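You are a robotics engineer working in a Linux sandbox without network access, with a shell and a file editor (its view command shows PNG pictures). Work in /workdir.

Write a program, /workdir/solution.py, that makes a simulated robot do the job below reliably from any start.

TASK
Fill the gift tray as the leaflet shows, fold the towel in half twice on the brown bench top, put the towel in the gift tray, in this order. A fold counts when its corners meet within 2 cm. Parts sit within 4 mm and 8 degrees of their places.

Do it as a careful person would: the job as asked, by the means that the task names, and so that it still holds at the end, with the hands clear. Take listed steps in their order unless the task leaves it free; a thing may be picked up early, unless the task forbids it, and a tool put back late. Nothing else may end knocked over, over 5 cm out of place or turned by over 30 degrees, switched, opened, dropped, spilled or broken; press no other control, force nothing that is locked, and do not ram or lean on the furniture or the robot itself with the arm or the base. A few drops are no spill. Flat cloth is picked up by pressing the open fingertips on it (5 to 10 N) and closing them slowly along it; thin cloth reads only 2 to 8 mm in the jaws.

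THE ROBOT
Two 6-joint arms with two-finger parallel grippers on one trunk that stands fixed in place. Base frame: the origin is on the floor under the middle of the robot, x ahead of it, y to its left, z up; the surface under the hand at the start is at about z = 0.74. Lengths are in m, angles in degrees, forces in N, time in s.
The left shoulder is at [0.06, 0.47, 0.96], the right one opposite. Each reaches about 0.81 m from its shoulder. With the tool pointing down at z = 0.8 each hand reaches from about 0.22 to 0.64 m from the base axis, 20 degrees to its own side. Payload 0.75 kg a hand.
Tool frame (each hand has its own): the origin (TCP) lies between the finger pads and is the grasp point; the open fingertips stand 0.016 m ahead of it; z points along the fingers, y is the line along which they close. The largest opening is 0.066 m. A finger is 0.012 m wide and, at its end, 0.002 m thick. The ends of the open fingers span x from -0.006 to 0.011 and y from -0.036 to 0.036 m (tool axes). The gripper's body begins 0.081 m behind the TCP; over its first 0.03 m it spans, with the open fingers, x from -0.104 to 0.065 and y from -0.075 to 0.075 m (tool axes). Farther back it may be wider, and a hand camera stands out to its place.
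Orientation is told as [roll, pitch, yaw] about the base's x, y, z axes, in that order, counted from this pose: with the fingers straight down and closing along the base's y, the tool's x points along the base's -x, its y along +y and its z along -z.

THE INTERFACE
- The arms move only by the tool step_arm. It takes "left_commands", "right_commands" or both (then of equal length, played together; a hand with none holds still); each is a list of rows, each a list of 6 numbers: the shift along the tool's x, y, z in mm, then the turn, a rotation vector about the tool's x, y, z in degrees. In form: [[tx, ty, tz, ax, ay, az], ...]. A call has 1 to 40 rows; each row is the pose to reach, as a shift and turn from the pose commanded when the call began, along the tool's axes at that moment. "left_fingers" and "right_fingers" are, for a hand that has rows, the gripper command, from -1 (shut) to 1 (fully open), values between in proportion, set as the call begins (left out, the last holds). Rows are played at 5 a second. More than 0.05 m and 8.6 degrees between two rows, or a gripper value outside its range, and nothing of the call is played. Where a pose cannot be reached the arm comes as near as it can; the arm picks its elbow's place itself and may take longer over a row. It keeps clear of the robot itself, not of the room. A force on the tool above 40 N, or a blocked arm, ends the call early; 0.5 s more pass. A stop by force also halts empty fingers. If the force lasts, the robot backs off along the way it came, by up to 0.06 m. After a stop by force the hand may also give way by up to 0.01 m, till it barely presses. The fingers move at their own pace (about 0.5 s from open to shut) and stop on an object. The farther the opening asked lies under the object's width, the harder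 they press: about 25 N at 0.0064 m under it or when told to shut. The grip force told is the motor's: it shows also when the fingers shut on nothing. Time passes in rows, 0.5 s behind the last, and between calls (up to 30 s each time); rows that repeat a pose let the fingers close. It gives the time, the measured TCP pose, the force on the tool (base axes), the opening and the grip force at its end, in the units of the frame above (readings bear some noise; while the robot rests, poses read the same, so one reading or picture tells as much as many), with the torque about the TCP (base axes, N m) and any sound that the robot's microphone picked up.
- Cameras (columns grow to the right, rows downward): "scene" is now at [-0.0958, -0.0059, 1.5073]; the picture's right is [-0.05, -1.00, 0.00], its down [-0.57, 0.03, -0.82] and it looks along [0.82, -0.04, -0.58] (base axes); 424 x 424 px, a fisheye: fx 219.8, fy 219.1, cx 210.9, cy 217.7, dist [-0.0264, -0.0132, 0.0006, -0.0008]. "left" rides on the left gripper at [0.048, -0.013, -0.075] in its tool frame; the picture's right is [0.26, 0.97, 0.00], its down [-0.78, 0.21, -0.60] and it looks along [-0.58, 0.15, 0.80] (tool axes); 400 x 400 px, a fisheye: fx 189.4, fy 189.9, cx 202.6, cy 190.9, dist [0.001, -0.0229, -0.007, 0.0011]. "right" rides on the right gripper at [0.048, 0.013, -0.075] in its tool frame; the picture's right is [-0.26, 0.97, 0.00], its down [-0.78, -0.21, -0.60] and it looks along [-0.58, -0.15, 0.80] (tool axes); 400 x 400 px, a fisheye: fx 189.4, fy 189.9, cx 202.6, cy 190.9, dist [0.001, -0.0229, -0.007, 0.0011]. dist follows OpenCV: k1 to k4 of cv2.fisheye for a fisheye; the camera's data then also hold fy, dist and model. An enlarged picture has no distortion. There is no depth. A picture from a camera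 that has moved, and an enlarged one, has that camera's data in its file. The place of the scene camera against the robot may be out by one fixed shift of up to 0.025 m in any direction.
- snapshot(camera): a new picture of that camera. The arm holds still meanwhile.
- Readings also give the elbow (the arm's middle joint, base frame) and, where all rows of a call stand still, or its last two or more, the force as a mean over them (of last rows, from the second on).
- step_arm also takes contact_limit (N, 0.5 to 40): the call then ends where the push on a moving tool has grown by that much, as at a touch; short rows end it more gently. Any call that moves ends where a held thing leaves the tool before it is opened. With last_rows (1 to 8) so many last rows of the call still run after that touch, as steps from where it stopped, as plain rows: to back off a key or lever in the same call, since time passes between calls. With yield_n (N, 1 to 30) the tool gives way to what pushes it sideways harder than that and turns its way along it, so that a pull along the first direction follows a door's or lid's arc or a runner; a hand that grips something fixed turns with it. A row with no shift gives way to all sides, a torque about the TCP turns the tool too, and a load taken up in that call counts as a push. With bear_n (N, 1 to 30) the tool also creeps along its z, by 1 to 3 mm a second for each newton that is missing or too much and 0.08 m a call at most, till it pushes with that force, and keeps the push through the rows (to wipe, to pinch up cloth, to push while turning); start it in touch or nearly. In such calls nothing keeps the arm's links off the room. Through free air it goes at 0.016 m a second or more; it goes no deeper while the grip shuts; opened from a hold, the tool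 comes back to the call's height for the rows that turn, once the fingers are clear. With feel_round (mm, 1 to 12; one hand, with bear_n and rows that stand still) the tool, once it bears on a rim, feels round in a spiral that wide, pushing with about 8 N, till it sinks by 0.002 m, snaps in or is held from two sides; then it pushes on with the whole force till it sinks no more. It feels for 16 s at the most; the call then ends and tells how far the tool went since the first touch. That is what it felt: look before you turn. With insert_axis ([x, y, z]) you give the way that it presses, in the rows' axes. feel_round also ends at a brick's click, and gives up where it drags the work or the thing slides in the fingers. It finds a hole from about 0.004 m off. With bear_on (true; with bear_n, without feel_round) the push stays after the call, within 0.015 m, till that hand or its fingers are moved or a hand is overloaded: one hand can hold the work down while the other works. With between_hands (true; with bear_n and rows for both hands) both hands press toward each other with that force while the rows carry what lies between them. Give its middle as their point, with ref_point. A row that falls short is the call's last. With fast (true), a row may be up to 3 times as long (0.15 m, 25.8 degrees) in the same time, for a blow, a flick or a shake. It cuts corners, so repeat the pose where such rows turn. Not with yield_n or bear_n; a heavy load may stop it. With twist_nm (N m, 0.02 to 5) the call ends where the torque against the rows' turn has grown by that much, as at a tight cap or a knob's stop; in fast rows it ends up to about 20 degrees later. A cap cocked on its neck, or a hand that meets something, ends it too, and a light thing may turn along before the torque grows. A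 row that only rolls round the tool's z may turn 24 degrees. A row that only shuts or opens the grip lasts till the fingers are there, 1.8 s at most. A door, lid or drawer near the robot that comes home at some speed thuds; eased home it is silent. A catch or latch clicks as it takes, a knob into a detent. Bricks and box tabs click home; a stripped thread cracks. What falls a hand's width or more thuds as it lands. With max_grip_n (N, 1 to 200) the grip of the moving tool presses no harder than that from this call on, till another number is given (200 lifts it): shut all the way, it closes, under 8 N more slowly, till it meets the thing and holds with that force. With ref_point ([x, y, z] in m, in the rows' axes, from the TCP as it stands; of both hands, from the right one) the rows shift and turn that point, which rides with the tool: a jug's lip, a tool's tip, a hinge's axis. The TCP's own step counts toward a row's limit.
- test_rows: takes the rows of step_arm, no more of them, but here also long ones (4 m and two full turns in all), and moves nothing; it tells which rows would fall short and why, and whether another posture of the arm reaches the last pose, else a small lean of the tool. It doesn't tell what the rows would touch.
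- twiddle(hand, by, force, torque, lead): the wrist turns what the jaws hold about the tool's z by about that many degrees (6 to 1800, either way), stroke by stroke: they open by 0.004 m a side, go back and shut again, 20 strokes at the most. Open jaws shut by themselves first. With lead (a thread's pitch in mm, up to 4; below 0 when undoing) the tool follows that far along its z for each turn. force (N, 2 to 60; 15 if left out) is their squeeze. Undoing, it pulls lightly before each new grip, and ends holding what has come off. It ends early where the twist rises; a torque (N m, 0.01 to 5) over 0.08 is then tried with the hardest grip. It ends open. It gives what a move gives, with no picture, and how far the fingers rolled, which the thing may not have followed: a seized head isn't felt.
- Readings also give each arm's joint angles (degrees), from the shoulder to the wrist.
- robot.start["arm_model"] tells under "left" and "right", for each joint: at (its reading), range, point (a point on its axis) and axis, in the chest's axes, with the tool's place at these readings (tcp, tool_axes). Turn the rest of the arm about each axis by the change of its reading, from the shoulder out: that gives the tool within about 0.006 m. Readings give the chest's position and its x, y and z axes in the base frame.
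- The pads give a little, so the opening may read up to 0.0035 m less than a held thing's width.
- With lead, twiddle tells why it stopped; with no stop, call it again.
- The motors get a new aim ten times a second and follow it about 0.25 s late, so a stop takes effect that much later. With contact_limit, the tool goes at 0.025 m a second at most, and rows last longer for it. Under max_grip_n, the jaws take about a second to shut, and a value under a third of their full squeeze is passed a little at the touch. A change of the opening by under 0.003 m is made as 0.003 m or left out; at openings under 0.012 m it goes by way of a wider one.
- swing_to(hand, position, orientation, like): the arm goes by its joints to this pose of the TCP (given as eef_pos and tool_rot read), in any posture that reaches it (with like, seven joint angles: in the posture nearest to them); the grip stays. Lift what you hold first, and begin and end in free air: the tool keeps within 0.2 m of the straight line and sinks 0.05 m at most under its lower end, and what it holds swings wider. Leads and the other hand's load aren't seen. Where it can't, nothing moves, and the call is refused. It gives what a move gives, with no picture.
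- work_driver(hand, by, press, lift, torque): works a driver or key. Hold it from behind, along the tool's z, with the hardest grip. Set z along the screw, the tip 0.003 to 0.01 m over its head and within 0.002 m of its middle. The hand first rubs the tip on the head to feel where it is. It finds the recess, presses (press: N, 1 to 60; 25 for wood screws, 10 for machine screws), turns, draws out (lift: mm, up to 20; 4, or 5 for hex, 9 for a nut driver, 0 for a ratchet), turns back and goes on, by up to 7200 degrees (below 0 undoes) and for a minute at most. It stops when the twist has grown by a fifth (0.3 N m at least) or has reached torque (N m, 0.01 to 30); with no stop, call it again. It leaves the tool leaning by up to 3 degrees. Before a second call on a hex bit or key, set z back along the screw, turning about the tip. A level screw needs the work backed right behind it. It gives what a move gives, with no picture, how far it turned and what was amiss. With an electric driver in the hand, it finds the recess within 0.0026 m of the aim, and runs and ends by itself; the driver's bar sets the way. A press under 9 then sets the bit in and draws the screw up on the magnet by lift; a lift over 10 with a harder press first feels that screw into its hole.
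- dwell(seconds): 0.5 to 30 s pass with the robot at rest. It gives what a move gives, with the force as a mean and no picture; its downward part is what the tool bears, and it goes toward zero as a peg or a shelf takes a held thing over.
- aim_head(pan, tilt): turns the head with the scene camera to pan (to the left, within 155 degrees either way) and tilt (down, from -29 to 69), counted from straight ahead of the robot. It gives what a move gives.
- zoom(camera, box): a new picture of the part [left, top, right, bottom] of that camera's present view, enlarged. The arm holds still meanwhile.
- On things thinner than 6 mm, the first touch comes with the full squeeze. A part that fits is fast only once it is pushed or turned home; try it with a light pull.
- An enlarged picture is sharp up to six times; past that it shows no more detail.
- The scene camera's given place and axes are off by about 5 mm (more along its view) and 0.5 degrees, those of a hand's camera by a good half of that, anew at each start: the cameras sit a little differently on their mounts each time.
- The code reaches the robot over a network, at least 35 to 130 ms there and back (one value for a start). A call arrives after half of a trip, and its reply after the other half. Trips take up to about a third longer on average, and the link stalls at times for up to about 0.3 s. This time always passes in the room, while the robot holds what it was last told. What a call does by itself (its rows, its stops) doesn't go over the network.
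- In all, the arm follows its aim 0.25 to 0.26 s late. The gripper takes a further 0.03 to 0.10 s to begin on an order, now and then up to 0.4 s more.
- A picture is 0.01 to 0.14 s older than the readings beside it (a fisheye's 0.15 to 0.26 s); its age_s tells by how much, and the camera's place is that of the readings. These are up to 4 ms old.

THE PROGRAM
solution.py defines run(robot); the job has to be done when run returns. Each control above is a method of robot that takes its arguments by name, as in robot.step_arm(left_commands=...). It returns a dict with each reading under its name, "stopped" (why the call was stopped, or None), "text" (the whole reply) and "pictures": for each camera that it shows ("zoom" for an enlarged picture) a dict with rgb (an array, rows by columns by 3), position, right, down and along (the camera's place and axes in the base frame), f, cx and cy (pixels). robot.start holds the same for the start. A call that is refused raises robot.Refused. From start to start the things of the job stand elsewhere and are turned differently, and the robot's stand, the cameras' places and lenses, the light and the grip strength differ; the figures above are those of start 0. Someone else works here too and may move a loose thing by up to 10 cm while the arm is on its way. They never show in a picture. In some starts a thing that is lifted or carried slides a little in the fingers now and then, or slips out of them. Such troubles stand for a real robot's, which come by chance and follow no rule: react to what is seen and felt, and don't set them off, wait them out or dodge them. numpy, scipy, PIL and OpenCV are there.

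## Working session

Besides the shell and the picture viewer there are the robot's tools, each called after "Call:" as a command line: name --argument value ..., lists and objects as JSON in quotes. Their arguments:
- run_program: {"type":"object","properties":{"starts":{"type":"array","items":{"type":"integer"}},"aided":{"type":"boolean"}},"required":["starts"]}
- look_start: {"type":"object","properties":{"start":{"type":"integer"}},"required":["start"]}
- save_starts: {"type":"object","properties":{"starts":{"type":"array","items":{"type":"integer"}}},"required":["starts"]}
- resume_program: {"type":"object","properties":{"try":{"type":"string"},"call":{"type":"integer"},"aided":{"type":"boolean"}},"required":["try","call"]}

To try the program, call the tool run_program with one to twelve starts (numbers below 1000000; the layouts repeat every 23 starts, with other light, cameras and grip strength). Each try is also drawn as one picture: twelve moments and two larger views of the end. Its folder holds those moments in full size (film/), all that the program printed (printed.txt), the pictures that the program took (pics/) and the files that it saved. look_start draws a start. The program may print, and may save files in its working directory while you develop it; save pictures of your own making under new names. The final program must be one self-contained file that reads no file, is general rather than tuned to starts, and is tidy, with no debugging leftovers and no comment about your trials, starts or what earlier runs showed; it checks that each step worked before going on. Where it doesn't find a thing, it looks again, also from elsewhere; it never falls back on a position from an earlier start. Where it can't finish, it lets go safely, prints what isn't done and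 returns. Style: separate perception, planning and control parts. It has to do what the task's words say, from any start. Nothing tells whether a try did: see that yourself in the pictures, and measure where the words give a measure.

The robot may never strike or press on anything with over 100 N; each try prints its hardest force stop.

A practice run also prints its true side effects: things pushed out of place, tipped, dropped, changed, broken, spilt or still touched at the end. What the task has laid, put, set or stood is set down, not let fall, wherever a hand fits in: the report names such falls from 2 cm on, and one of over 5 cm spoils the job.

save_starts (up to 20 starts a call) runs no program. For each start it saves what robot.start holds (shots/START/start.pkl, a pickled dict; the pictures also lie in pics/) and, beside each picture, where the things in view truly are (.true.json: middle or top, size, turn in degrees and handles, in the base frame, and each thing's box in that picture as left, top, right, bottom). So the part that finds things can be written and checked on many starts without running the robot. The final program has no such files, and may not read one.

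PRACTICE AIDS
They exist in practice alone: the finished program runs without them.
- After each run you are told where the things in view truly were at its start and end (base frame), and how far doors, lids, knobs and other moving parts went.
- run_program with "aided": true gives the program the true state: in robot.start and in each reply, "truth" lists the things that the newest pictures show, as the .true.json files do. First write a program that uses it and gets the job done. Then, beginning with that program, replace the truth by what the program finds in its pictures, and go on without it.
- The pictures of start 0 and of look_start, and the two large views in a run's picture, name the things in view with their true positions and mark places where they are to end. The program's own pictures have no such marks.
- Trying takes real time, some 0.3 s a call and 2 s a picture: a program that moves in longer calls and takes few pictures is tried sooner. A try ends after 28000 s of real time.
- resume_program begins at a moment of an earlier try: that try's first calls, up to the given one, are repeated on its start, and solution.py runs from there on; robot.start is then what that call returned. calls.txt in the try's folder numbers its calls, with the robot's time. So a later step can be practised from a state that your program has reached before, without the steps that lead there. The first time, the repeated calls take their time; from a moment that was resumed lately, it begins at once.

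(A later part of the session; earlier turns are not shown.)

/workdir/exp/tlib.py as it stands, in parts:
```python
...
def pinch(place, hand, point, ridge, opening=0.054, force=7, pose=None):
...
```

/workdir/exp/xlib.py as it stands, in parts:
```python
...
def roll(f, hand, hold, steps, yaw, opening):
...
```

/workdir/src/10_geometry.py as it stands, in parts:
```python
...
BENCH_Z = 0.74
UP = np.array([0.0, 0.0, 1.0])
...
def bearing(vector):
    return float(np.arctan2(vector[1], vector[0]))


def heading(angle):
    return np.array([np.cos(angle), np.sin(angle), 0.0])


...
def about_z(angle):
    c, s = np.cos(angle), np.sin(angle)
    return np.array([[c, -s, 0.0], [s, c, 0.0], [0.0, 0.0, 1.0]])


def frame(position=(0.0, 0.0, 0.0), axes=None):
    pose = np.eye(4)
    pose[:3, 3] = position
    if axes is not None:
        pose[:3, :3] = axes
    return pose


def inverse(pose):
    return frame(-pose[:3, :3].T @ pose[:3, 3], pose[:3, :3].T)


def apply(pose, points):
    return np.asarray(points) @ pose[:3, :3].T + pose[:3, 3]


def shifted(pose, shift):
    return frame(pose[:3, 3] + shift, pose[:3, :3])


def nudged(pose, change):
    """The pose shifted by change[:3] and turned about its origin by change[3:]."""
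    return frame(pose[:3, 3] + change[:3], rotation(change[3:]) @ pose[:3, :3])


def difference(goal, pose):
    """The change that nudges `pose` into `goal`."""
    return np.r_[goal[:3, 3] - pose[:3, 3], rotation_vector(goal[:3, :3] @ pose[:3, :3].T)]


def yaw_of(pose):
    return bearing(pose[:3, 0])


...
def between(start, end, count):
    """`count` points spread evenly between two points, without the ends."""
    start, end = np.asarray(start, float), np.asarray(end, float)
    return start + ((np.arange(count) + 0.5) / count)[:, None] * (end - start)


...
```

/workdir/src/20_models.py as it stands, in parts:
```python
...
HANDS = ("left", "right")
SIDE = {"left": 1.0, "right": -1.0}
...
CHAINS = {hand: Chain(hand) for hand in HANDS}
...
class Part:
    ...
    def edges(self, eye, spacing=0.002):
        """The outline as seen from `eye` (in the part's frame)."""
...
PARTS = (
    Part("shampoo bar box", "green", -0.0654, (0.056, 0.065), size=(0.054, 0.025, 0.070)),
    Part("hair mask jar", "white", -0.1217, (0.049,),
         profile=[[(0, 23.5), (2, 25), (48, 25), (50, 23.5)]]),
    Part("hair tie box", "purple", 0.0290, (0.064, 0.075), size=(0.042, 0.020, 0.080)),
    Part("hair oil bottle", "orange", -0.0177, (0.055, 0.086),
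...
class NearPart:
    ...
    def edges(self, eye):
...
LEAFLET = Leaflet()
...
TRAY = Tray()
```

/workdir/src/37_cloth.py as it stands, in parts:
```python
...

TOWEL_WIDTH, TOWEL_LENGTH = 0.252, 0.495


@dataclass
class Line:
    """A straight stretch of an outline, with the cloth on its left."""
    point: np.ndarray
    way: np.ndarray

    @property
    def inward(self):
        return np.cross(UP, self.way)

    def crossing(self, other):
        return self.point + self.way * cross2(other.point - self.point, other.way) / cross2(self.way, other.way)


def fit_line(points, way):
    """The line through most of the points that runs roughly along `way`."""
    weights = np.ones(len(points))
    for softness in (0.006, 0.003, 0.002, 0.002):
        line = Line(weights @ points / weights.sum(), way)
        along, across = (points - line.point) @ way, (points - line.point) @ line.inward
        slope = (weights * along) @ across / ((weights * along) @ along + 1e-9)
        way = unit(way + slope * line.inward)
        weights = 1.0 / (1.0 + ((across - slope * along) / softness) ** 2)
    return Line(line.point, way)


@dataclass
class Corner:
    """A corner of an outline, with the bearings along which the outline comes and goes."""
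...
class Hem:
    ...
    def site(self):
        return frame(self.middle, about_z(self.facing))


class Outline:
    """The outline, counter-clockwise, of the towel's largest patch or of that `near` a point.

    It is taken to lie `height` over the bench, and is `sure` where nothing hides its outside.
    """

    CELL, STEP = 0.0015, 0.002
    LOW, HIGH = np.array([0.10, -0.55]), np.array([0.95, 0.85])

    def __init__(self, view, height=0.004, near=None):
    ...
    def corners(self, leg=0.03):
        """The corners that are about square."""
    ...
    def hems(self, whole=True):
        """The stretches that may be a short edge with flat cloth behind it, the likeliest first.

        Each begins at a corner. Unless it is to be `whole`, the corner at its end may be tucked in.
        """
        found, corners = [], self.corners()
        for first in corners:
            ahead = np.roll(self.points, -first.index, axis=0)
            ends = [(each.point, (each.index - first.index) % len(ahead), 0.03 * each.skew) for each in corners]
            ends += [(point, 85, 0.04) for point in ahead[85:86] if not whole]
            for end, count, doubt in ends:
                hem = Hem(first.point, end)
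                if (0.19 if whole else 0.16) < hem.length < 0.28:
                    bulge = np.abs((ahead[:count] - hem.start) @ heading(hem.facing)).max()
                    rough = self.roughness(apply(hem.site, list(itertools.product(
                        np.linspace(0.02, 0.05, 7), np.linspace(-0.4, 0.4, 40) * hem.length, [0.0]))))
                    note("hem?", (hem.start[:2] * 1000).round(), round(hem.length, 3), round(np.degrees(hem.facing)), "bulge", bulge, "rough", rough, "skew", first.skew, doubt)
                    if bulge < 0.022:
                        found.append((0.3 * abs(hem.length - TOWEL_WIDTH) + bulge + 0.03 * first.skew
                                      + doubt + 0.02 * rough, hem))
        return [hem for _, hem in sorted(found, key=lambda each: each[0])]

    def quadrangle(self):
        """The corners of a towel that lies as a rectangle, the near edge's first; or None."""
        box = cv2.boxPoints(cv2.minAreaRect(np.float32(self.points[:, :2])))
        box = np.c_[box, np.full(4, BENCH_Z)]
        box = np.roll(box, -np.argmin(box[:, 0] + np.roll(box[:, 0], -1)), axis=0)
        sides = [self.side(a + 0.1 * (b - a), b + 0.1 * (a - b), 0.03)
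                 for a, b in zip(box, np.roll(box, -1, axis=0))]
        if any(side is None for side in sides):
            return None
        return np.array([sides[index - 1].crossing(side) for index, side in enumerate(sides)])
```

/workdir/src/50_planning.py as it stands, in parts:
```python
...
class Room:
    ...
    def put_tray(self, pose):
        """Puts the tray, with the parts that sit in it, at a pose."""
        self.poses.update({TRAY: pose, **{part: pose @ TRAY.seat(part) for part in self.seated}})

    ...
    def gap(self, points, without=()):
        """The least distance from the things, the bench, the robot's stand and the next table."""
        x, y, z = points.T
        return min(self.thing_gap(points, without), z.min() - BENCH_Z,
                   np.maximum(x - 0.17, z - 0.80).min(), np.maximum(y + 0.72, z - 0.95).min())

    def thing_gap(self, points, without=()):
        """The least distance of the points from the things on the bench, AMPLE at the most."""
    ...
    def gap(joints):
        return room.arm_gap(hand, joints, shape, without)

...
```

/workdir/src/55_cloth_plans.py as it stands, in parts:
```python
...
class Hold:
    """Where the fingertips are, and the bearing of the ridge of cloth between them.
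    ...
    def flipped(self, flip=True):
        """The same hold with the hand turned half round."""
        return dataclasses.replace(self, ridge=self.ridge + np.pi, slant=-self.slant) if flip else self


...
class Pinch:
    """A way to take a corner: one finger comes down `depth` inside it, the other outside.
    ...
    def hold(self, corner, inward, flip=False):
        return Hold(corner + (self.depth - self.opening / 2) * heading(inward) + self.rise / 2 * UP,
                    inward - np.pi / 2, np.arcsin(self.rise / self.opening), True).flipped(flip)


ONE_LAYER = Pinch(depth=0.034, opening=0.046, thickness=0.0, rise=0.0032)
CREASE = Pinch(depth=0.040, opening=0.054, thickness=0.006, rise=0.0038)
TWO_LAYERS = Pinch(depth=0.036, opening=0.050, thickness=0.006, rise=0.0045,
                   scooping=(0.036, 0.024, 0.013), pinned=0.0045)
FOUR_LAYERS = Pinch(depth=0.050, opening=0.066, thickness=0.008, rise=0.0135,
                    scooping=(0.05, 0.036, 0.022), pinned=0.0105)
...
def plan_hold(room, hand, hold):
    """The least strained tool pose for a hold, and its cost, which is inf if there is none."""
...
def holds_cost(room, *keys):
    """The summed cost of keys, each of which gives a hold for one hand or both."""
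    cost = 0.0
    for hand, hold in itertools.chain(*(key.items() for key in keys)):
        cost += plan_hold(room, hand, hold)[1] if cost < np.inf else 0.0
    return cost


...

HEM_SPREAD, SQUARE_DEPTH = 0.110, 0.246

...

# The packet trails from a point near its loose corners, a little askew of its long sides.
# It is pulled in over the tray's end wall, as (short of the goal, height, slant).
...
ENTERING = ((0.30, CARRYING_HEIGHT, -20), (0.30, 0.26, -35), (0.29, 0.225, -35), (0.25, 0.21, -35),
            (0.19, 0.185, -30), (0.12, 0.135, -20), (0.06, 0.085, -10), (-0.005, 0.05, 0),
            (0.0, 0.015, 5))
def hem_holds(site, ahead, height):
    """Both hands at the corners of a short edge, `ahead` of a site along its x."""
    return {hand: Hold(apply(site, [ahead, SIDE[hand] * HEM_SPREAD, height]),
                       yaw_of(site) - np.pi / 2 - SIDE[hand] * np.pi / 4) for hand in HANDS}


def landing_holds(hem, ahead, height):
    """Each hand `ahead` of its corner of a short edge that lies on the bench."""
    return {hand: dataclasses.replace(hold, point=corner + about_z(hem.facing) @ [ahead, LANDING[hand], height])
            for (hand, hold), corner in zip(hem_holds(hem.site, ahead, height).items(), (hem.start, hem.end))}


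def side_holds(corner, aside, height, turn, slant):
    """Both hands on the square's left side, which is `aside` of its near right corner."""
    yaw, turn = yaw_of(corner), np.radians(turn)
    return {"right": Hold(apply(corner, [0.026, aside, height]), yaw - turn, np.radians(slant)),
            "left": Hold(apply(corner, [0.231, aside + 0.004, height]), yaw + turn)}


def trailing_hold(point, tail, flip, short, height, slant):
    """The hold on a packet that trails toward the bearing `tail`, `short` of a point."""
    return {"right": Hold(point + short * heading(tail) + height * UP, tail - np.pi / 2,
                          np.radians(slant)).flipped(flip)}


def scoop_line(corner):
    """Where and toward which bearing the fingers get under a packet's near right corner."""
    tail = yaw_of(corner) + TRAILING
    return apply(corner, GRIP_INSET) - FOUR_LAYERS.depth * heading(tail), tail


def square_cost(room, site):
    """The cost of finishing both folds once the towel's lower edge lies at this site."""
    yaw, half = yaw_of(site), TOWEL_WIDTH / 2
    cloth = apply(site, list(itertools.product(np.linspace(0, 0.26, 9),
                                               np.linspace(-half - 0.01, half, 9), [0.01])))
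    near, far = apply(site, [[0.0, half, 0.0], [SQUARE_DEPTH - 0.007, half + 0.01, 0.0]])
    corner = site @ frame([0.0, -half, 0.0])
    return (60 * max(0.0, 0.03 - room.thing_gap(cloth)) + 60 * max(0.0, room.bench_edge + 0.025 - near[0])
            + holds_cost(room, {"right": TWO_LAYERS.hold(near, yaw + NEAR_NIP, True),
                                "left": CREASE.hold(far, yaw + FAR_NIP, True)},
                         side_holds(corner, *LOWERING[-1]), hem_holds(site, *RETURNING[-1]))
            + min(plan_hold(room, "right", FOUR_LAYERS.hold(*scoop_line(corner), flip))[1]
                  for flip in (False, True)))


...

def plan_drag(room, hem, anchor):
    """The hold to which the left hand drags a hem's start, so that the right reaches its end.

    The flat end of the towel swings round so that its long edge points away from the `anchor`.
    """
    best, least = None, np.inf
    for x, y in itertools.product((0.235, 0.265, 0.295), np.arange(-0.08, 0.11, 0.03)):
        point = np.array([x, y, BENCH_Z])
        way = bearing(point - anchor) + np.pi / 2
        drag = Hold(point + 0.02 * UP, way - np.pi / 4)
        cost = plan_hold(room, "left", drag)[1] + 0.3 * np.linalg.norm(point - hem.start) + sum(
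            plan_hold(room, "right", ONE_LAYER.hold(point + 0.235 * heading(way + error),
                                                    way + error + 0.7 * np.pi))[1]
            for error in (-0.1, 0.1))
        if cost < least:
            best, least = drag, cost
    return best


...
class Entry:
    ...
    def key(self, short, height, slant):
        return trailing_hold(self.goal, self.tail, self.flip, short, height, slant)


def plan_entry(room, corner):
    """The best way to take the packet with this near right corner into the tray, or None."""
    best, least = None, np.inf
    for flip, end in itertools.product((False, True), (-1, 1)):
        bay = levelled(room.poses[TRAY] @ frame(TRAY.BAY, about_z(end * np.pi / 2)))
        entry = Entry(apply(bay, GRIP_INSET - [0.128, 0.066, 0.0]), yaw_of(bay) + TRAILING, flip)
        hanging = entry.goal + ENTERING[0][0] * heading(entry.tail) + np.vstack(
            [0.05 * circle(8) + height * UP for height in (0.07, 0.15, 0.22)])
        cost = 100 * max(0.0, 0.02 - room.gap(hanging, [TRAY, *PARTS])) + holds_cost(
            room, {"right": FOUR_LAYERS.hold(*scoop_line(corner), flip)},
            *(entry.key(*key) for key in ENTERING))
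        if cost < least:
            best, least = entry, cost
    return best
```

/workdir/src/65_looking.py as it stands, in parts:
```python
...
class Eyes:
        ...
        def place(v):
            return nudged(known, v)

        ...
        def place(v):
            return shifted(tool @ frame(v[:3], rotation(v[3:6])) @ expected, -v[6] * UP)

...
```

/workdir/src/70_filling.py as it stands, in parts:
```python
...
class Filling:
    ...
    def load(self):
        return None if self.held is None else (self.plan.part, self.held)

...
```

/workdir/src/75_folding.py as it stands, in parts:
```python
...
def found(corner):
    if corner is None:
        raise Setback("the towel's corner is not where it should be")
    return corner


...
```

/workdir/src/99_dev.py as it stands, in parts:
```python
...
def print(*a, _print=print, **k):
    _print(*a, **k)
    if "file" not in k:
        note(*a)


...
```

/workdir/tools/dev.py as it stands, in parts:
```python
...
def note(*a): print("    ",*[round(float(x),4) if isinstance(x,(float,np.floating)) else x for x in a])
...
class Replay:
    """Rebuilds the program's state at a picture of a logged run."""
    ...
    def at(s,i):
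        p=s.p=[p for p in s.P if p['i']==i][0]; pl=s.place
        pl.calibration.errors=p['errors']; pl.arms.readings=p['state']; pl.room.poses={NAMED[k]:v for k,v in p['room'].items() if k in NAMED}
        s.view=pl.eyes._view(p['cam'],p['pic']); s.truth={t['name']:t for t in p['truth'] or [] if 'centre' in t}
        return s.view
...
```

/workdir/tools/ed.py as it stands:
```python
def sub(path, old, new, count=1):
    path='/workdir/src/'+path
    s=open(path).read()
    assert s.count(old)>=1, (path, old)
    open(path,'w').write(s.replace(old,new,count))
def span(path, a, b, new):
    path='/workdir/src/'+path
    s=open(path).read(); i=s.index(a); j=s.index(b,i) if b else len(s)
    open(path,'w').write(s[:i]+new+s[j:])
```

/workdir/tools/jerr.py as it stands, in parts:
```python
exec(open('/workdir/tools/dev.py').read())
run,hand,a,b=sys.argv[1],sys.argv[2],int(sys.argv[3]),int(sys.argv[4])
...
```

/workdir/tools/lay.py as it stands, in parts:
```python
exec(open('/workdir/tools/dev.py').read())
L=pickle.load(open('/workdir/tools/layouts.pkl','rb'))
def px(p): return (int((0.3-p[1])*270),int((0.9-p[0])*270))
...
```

```bash
cd /workdir && python3 - <<'EOF'
exec(open('tools/ed.py').read())
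sub('37_cloth.py','''                    note("hem?", (hem.start[:2] * 1000).round(), round(hem.length, 3), round(np.degrees(hem.facing)), "bulge", bulge, "rough", rough, "skew", first.skew, doubt)
                    if bulge < 0.022:
                        found.append((0.3 * abs(hem.length - TOWEL_WIDTH) + bulge + 0.03 * first.skew
                                      + doubt + 0.02 * rough, hem))
''','''                    if bulge < 0.024 and rough < 10:
                        found.append((0.3 * abs(hem.length - TOWEL_WIDTH) + bulge + 0.03 * first.skew
                                      + doubt + 0.01 * rough, hem))
''')
sub('37_cloth.py','''class Outline:
''','''@dataclass
class Sheet:
    """The folded towel's corners, counter-clockwise from the left one of its short edges."""
    corners: np.ndarray

    @property
    def yaw(self):
        return bearing(self.corners[2:].mean(0) - self.corners[:2].mean(0))

    @property
    def pose(self):
        return frame(self.corners.mean(0), about_z(self.yaw))

    @property
    def sides(self):
        return np.linalg.norm(self.corners - np.roll(self.corners, -1, axis=0), axis=1)

    def moved_to(self, pose):
        return Sheet(apply(pose @ inverse(self.pose), self.corners))

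    def fits(self, size):
        """Whether it is a rectangle of about this length and width."""
        diagonals = np.linalg.norm(self.corners[:2] - self.corners[2:], axis=1)
        return np.abs(self.sides - np.tile(size[::-1], 2)).max() < 0.022 and np.ptp(diagonals) < 0.03


class Outline:
''')
sub('37_cloth.py','TOWEL_WIDTH, TOWEL_LENGTH = 0.252, 0.495','''TOWEL_WIDTH = 0.252
SQUARE, PACKET = (0.246, 0.260), (0.252, 0.138)''')
span('37_cloth.py','    def quadrangle(self):',None,'''    def sheet(self, yaw):
        """The quadrangle that the outline makes, taken as turned about by `yaw`; or None."""
        box = cv2.boxPoints(cv2.minAreaRect(np.float32(self.points[:, :2])))
        box = np.c_[box, np.full(4, BENCH_Z)]
        box = np.roll(box, -np.argmin((box + np.roll(box, -1, axis=0)) @ heading(yaw)), axis=0)
        sides = [self.side(a + 0.1 * (b - a), b + 0.1 * (a - b), 0.03)
                 for a, b in zip(box, np.roll(box, -1, axis=0))]
        if any(side is None for side in sides):
            return None
        return Sheet(np.array([sides[index - 1].crossing(side) for index, side in enumerate(sides)]))
''')

sub('55_cloth_plans.py','''                    inward - np.pi / 2, np.arcsin(self.rise / self.opening), True).flipped(flip)
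''','''                    inward - np.pi / 2, np.arcsin(self.rise / self.opening), True).flipped(flip)

    def cost(self, room, hand, corner, inward, flip):
        """The cost of the pinch's first and last hold."""
        last = dataclasses.replace(self, opening=self.scooping[-1], rise=self.pinned) if self.scooping else self
        return holds_cost(room, *({hand: pinch.hold(corner, inward, flip)} for pinch in (self, last))) / 2
''')
sub('55_cloth_plans.py','''TWO_LAYERS = Pinch(depth=0.036, opening=0.050, thickness=0.006, rise=0.0045,
                   scooping=(0.036, 0.024, 0.013), pinned=0.0045)''','''TWO_LAYERS = Pinch(depth=0.046, opening=0.062, thickness=0.006, rise=0.007,
                   scooping=(0.043, 0.028, 0.016), pinned=0.005)''')
span('55_cloth_plans.py','HEM_SPREAD, SQUARE_DEPTH','# The packet trails','''HEM_SPREAD = 0.110

# The first fold, as (ahead, height) of the hands from where the lower short edge is laid:
# the towel hangs, half of it is laid down, and the other half is brought back over it.
HANGING = (-0.03, 0.515)
LAYING = ((0.0, 0.49), (0.06, 0.455), (0.16, 0.345), (0.26, 0.229))
RETURNING = ((0.17, 0.195), (0.10, 0.12), (0.05, 0.06), (0.025, 0.02))

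# Each hand lands this far ahead and to the left of that. The second fold pushes the inner
# layer out, so the first lays that layer a little ahead and to the right.
LANDING = {"left": (0.011, -0.019), "right": (-0.003, 0.012)}

# The second fold, as (aside, height, turn, slant) from the square's right side.
RAISING = ((0.185, 0.05, -35, 0), (0.16, 0.08, -18, 10), (0.125, 0.095, 0, 25))
LOWERING = ((0.087, 0.082, 15, 35), (0.056, 0.055, 30, 35), (0.035, 0.026, 40, 30))
SIDE_INSET, SIDE_SPAN = 0.026, 0.2

# For each hand, the square's corners that it takes and lands on, and the bearings into them.
TAKEN = {"right": (0, -np.pi / 4), "left": (3, -3 * np.pi / 4)}
MET = {"right": (1, np.pi / 4), "left": (2, 3 * np.pi / 4)}
SIDE_PINCHES = {"right": TWO_LAYERS, "left": CREASE}

''')
sub('55_cloth_plans.py','''point=corner + about_z(hem.facing) @ [ahead, LANDING[hand], height])
''','''point=corner + about_z(hem.facing) @ [
        ahead + LANDING[hand][0], LANDING[hand][1], height])
''')
span('55_cloth_plans.py','def side_holds(','def trailing_hold(','''def side_holds(square, span, aside, height, turn, slant):
    """Both hands, `span` apart, on the square's left side, which is `aside` of its right side."""
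    near, far = square.corners[1:3]
    side = frame(near, about_z(bearing(far - near)))
    yaw, turn = yaw_of(side), np.radians(turn)
    return {"right": Hold(apply(side, [SIDE_INSET, aside, height]), yaw - turn, np.radians(slant)),
            "left": Hold(apply(side, [SIDE_INSET + span, aside, height]), yaw + turn)}


def turning_holds(start, goal, share, height):
    """Both hands on the square's diagonal, when it has gone a share of the way between two poses."""
    change = difference(goal, start)
    pose = nudged(start, share * change)
    reach = 0.075 + 0.002 * share
    return {hand: Hold(apply(pose, [SIDE[hand] * reach, SIDE[hand] * reach, height]),
                       bearing(start[:3, 3] - CHAINS[hand].shoulder) + (share - 0.5) * change[5])
            for hand in HANDS}


''')
span('55_cloth_plans.py','def square_cost(','def plan_drag(','''def square_at(pose):
    return Sheet(apply(pose, np.array([[-1, 1, 0], [-1, -1, 0], [1, -1, 0], [1, 1, 0]]) * [*SQUARE, 0] / 2))


def crowding(room, square):
    """The cost of a square's nearness to the things on the bench and to its edge."""
    rim = np.vstack([between(a, b, 9) for a, b in zip(square.corners, np.roll(square.corners, 1, axis=0))])
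    return 60 * (max(0.0, 0.03 - room.thing_gap(rim + 0.01 * UP))
                 + max(0.0, room.bench_edge + 0.022 - rim[:, 0].min()))


def site_cost(room, site):
    """The cost of finishing the first fold once the towel's lower edge lies at this site."""
    return (crowding(room, square_at(site @ frame([SQUARE[0] / 2, 0.0, 0.0])))
            + holds_cost(room, hem_holds(site, *RETURNING[0]), hem_holds(site, *RETURNING[-1])))


def plan_site(room):
    """Where the towel's lower edge is best laid, given that it may land a little off."""
    def cost(site):
        return (holds_cost(room, hem_holds(site, LAYING[-1][0] - 0.03, LAYING[-1][1]))
                + sum(site_cost(room, shifted(site, [error, error, 0.0])) for error in (0.01, -0.01)) / 2)

    near = max(0.30, room.bench_edge + 0.035)
    return min((frame([near + np.sin(turn) * TOWEL_WIDTH / 2, y, BENCH_Z], about_z(turn))
                for turn in np.radians([20, 12]) for y in (0.06, 0.04, 0.08)), key=cost)


def square_cost(room, square, limit=np.inf):
    """The cost of folding a square where it lies and of taking the packet up; inf from `limit` on."""
    def parts():
        yield crowding(room, square)
        for hand, (index, inward) in TAKEN.items():
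            yield 2 * SIDE_PINCHES[hand].cost(room, hand, square.corners[index], square.yaw + inward, True)
        yield holds_cost(room, side_holds(square, SIDE_SPAN, *LOWERING[-1]))
        line = scoop_line(frame(square.corners[1], about_z(square.yaw)))
        yield min(FOUR_LAYERS.cost(room, "right", *line, flip) for flip in (False, True))

    total = 0.0
    for part in parts():
        total += part
        if total >= limit:
            return np.inf
    return total


def plan_square(room):
    """The pose in which the square is best folded again, or None."""
    best, least = None, np.inf
    for yaw, y, x in itertools.product(np.radians([58, 50, 66, 42]), (0.04, 0.06, 0.02, 0.08, 0.1), (0.0, 0.02)):
        pose = (frame([x + max(0.275, room.bench_edge + 0.025), y, BENCH_Z], about_z(yaw))
                @ frame([SQUARE[0] / 2, -SQUARE[1] / 2, 0.0]))
        cost = square_cost(room, square_at(pose), least)
        if cost < least:
            best, least = pose, cost
    return best


''')
sub('55_cloth_plans.py','''        cost = 100 * max(0.0, 0.02 - room.gap(hanging, [TRAY, *PARTS])) + holds_cost(
            room, {"right": FOUR_LAYERS.hold(*scoop_line(corner), flip)},
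            *(entry.key(*key) for key in ENTERING))
''','''        cost = (100 * max(0.0, 0.02 - room.gap(hanging, [TRAY, *PARTS]))
                + FOUR_LAYERS.cost(room, "right", *scoop_line(corner), flip)
                + holds_cost(room, *(entry.key(*key) for key in ENTERING)))
''')
EOF
cat > /tmp/t5.py <<'EOF'
exec(open('/workdir/tools/dev.py').read())
L=pickle.load(open('/workdir/tools/layouts.pkl','rb'))
R=Replay('071_start4'); R.at(7); room=R.place.room
room.calibration.errors={k:v*0 for k,v in room.calibration.errors.items()}
room.seated=list(PARTS)
tilt=lambda h,hold:(lambda p:None if p is None else round(np.degrees(np.arccos(-p[2,2]))))(plan_hold(room,h,hold)[0])
for k in sorted(L):
    room.poses={}; room.put_tray(L[k]['tray']); room.bench_edge=L[k]['edge']
    if L[k]['leaflet'] is not None: room.poses[LEAFLET]=L[k]['leaflet']
    t=time.time(); site=plan_site(room); t1=time.time()-t; p=plan_square(room); t2=time.time()-t-t1; sq=square_at(p)
    c=frame(sq.corners[1]+0.012*heading(sq.yaw+1.6),about_z(sq.yaw)); e=plan_entry(room,c)
    print(k,'site',(site[:2,3]*1000).round(),round(np.degrees(yaw_of(site))),round(site_cost(room,site),2),'| A',(sq.corners[0,:2]*1000).round(),'B',(sq.corners[1,:2]*1000).round(),round(np.degrees(sq.yaw)),round(square_cost(room,sq),2),
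      'tilts',[tilt(h,SIDE_PINCHES[h].hold(sq.corners[i],sq.yaw+a,True)) for h,(i,a) in TAKEN.items()],[tilt(h,x) for h,x in side_holds(sq,.2,*LOWERING[-1]).items()],e and (e.flip,tilt('right',FOUR_LAYERS.hold(*scoop_line(c),e.flip)),round(holds_cost(room,*(e.key(*key) for key in ENTERING)),2)),round(t1,1),round(t2,1))
EOF
python3 /tmp/t5.py
```

```text
0 site [326.  40.] 12 0.03 | A [295.  20.] B [533. -86.] 66 0.14 tilts [11, 4] [43, 27] (True, 19, np.float64(0.04)) 0.2 1.0
1 site [346.  40.] 12 0.04 | A [310.  60.] B [548. -46.] 66 0.43 tilts [22, 4] [34, 24] (True, 29, np.float64(0.04)) 0.3 3.9
2 site [326.  40.] 12 0.03 | A [295.  40.] B [533. -66.] 66 0.19 tilts [16, 4] [35, 24] (True, 24, np.float64(0.01)) 0.3 1.3
3 site [346.  40.] 12 0.04 | A [310.  40.] B [548. -66.] 66 0.28 tilts [16, 4] [33, 27] (True, 27, np.float64(0.13)) 0.3 2.0
4 site [326.  40.] 12 0.03 | A [275.  60.] B [495. -78.] 58 0.2 tilts [28, 4] [33, 27] (False, 17, np.float64(0.01)) 0.2 1.2
5 site [326.  40.] 12 0.03 | A [295.  20.] B [533. -86.] 66 0.14 tilts [11, 4] [43, 27] (True, 19, np.float64(0.02)) 0.3 1.3
6 site [326.  40.] 12 0.03 | A [295.  20.] B [533. -86.] 66 0.14 tilts [11, 4] [43, 27] (False, 21, np.float64(0.0)) 0.2 1.2
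7 site [326.  40.] 12 0.03 | A [295.  20.] B [533. -86.] 66 0.14 tilts [11, 4] [43, 27] (True, 19, np.float64(0.02)) 0.3 1.2
8 site [326.  40.] 12 0.03 | A [295.  20.] B [533. -86.] 66 0.14 tilts [11, 4] [43, 27] (False, 21, np.float64(0.5)) 0.3 1.1
9 site [326.  40.] 12 0.03 | A [295.  20.] B [533. -86.] 66 0.14 tilts [11, 4] [43, 27] (True, 19, np.float64(0.06)) 0.3 1.1
10 site [326.  40.] 12 0.03 | A [275.  40.] B [513. -66.] 66 0.15 tilts [25, 4] [44, 18] (True, 19, np.float64(0.03)) 0.2 1.1
11 site [326.  60.] 12 0.04 | A [275.  60.] B [513. -46.] 66 0.21 tilts [25, 4] [33, 15] (False, 24, np.float64(0.02)) 0.3 1.7
12 site [326.  60.] 12 0.04 | A [275.  80.] B [495. -58.] 58 0.35 tilts [31, 4] [32, 21] (True, 19, np.float64(0.02)) 0.3 3.7
13 site [346.  60.] 12 0.05 | A [310.  80.] B [530. -58.] 58 0.67 tilts [28, 4] [28, 30] (False, 24, np.float64(0.05)) 0.3 2.7
14 site [326.  40.] 12 0.03 | A [295.  20.] B [533. -86.] 66 0.14 tilts [11, 4] [43, 27] (False, 21, np.float64(0.0)) 0.3 1.3
15 site [326.  40.] 12 0.03 | A [275.  40.] B [513. -66.] 66 0.18 tilts [25, 4] [38, 18] (True, 19, np.float64(0.05)) 0.2 2.2
16 site [326.  40.] 12 0.03 | A [295.  20.] B [533. -86.] 66 0.14 tilts [11, 4] [33, 27] (True, 19, np.float64(0.01)) 0.3 1.8
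17 site [326.  40.] 12 0.03 | A [295.  20.] B [533. -86.] 66 0.14 tilts [11, 4] [43, 27] (False, 21, np.float64(0.03)) 0.3 1.2
18 site [326.  40.] 12 0.03 | A [295.  20.] B [533. -86.] 66 0.15 tilts [11, 4] [41, 27] (True, 19, np.float64(0.04)) 0.2 1.5
19 site [346.  40.] 12 0.04 | A [310.  60.] B [530. -78.] 58 0.34 tilts [22, 4] [25, 33] (True, 21, np.float64(0.02)) 0.3 2.9
20 site [346.  40.] 12 0.04 | A [310.  40.] B [548. -66.] 66 0.37 tilts [16, 4] [35, 27] (False, 27, np.float64(0.01)) 0.3 1.6
21 site [326.  80.] 12 0.05 | A [275.  80.] B [513. -26.] 66 0.43 tilts [25, 4] [34, 12] (False, 27, np.float64(0.01)) 0.3 2.1
22 site [326.  40.] 12 0.03 | A [295.  20.] B [533. -86.] 66 0.14 tilts [11, 4] [43, 27] (True, 19, np.float64(0.03)) 0.3 1.2
```

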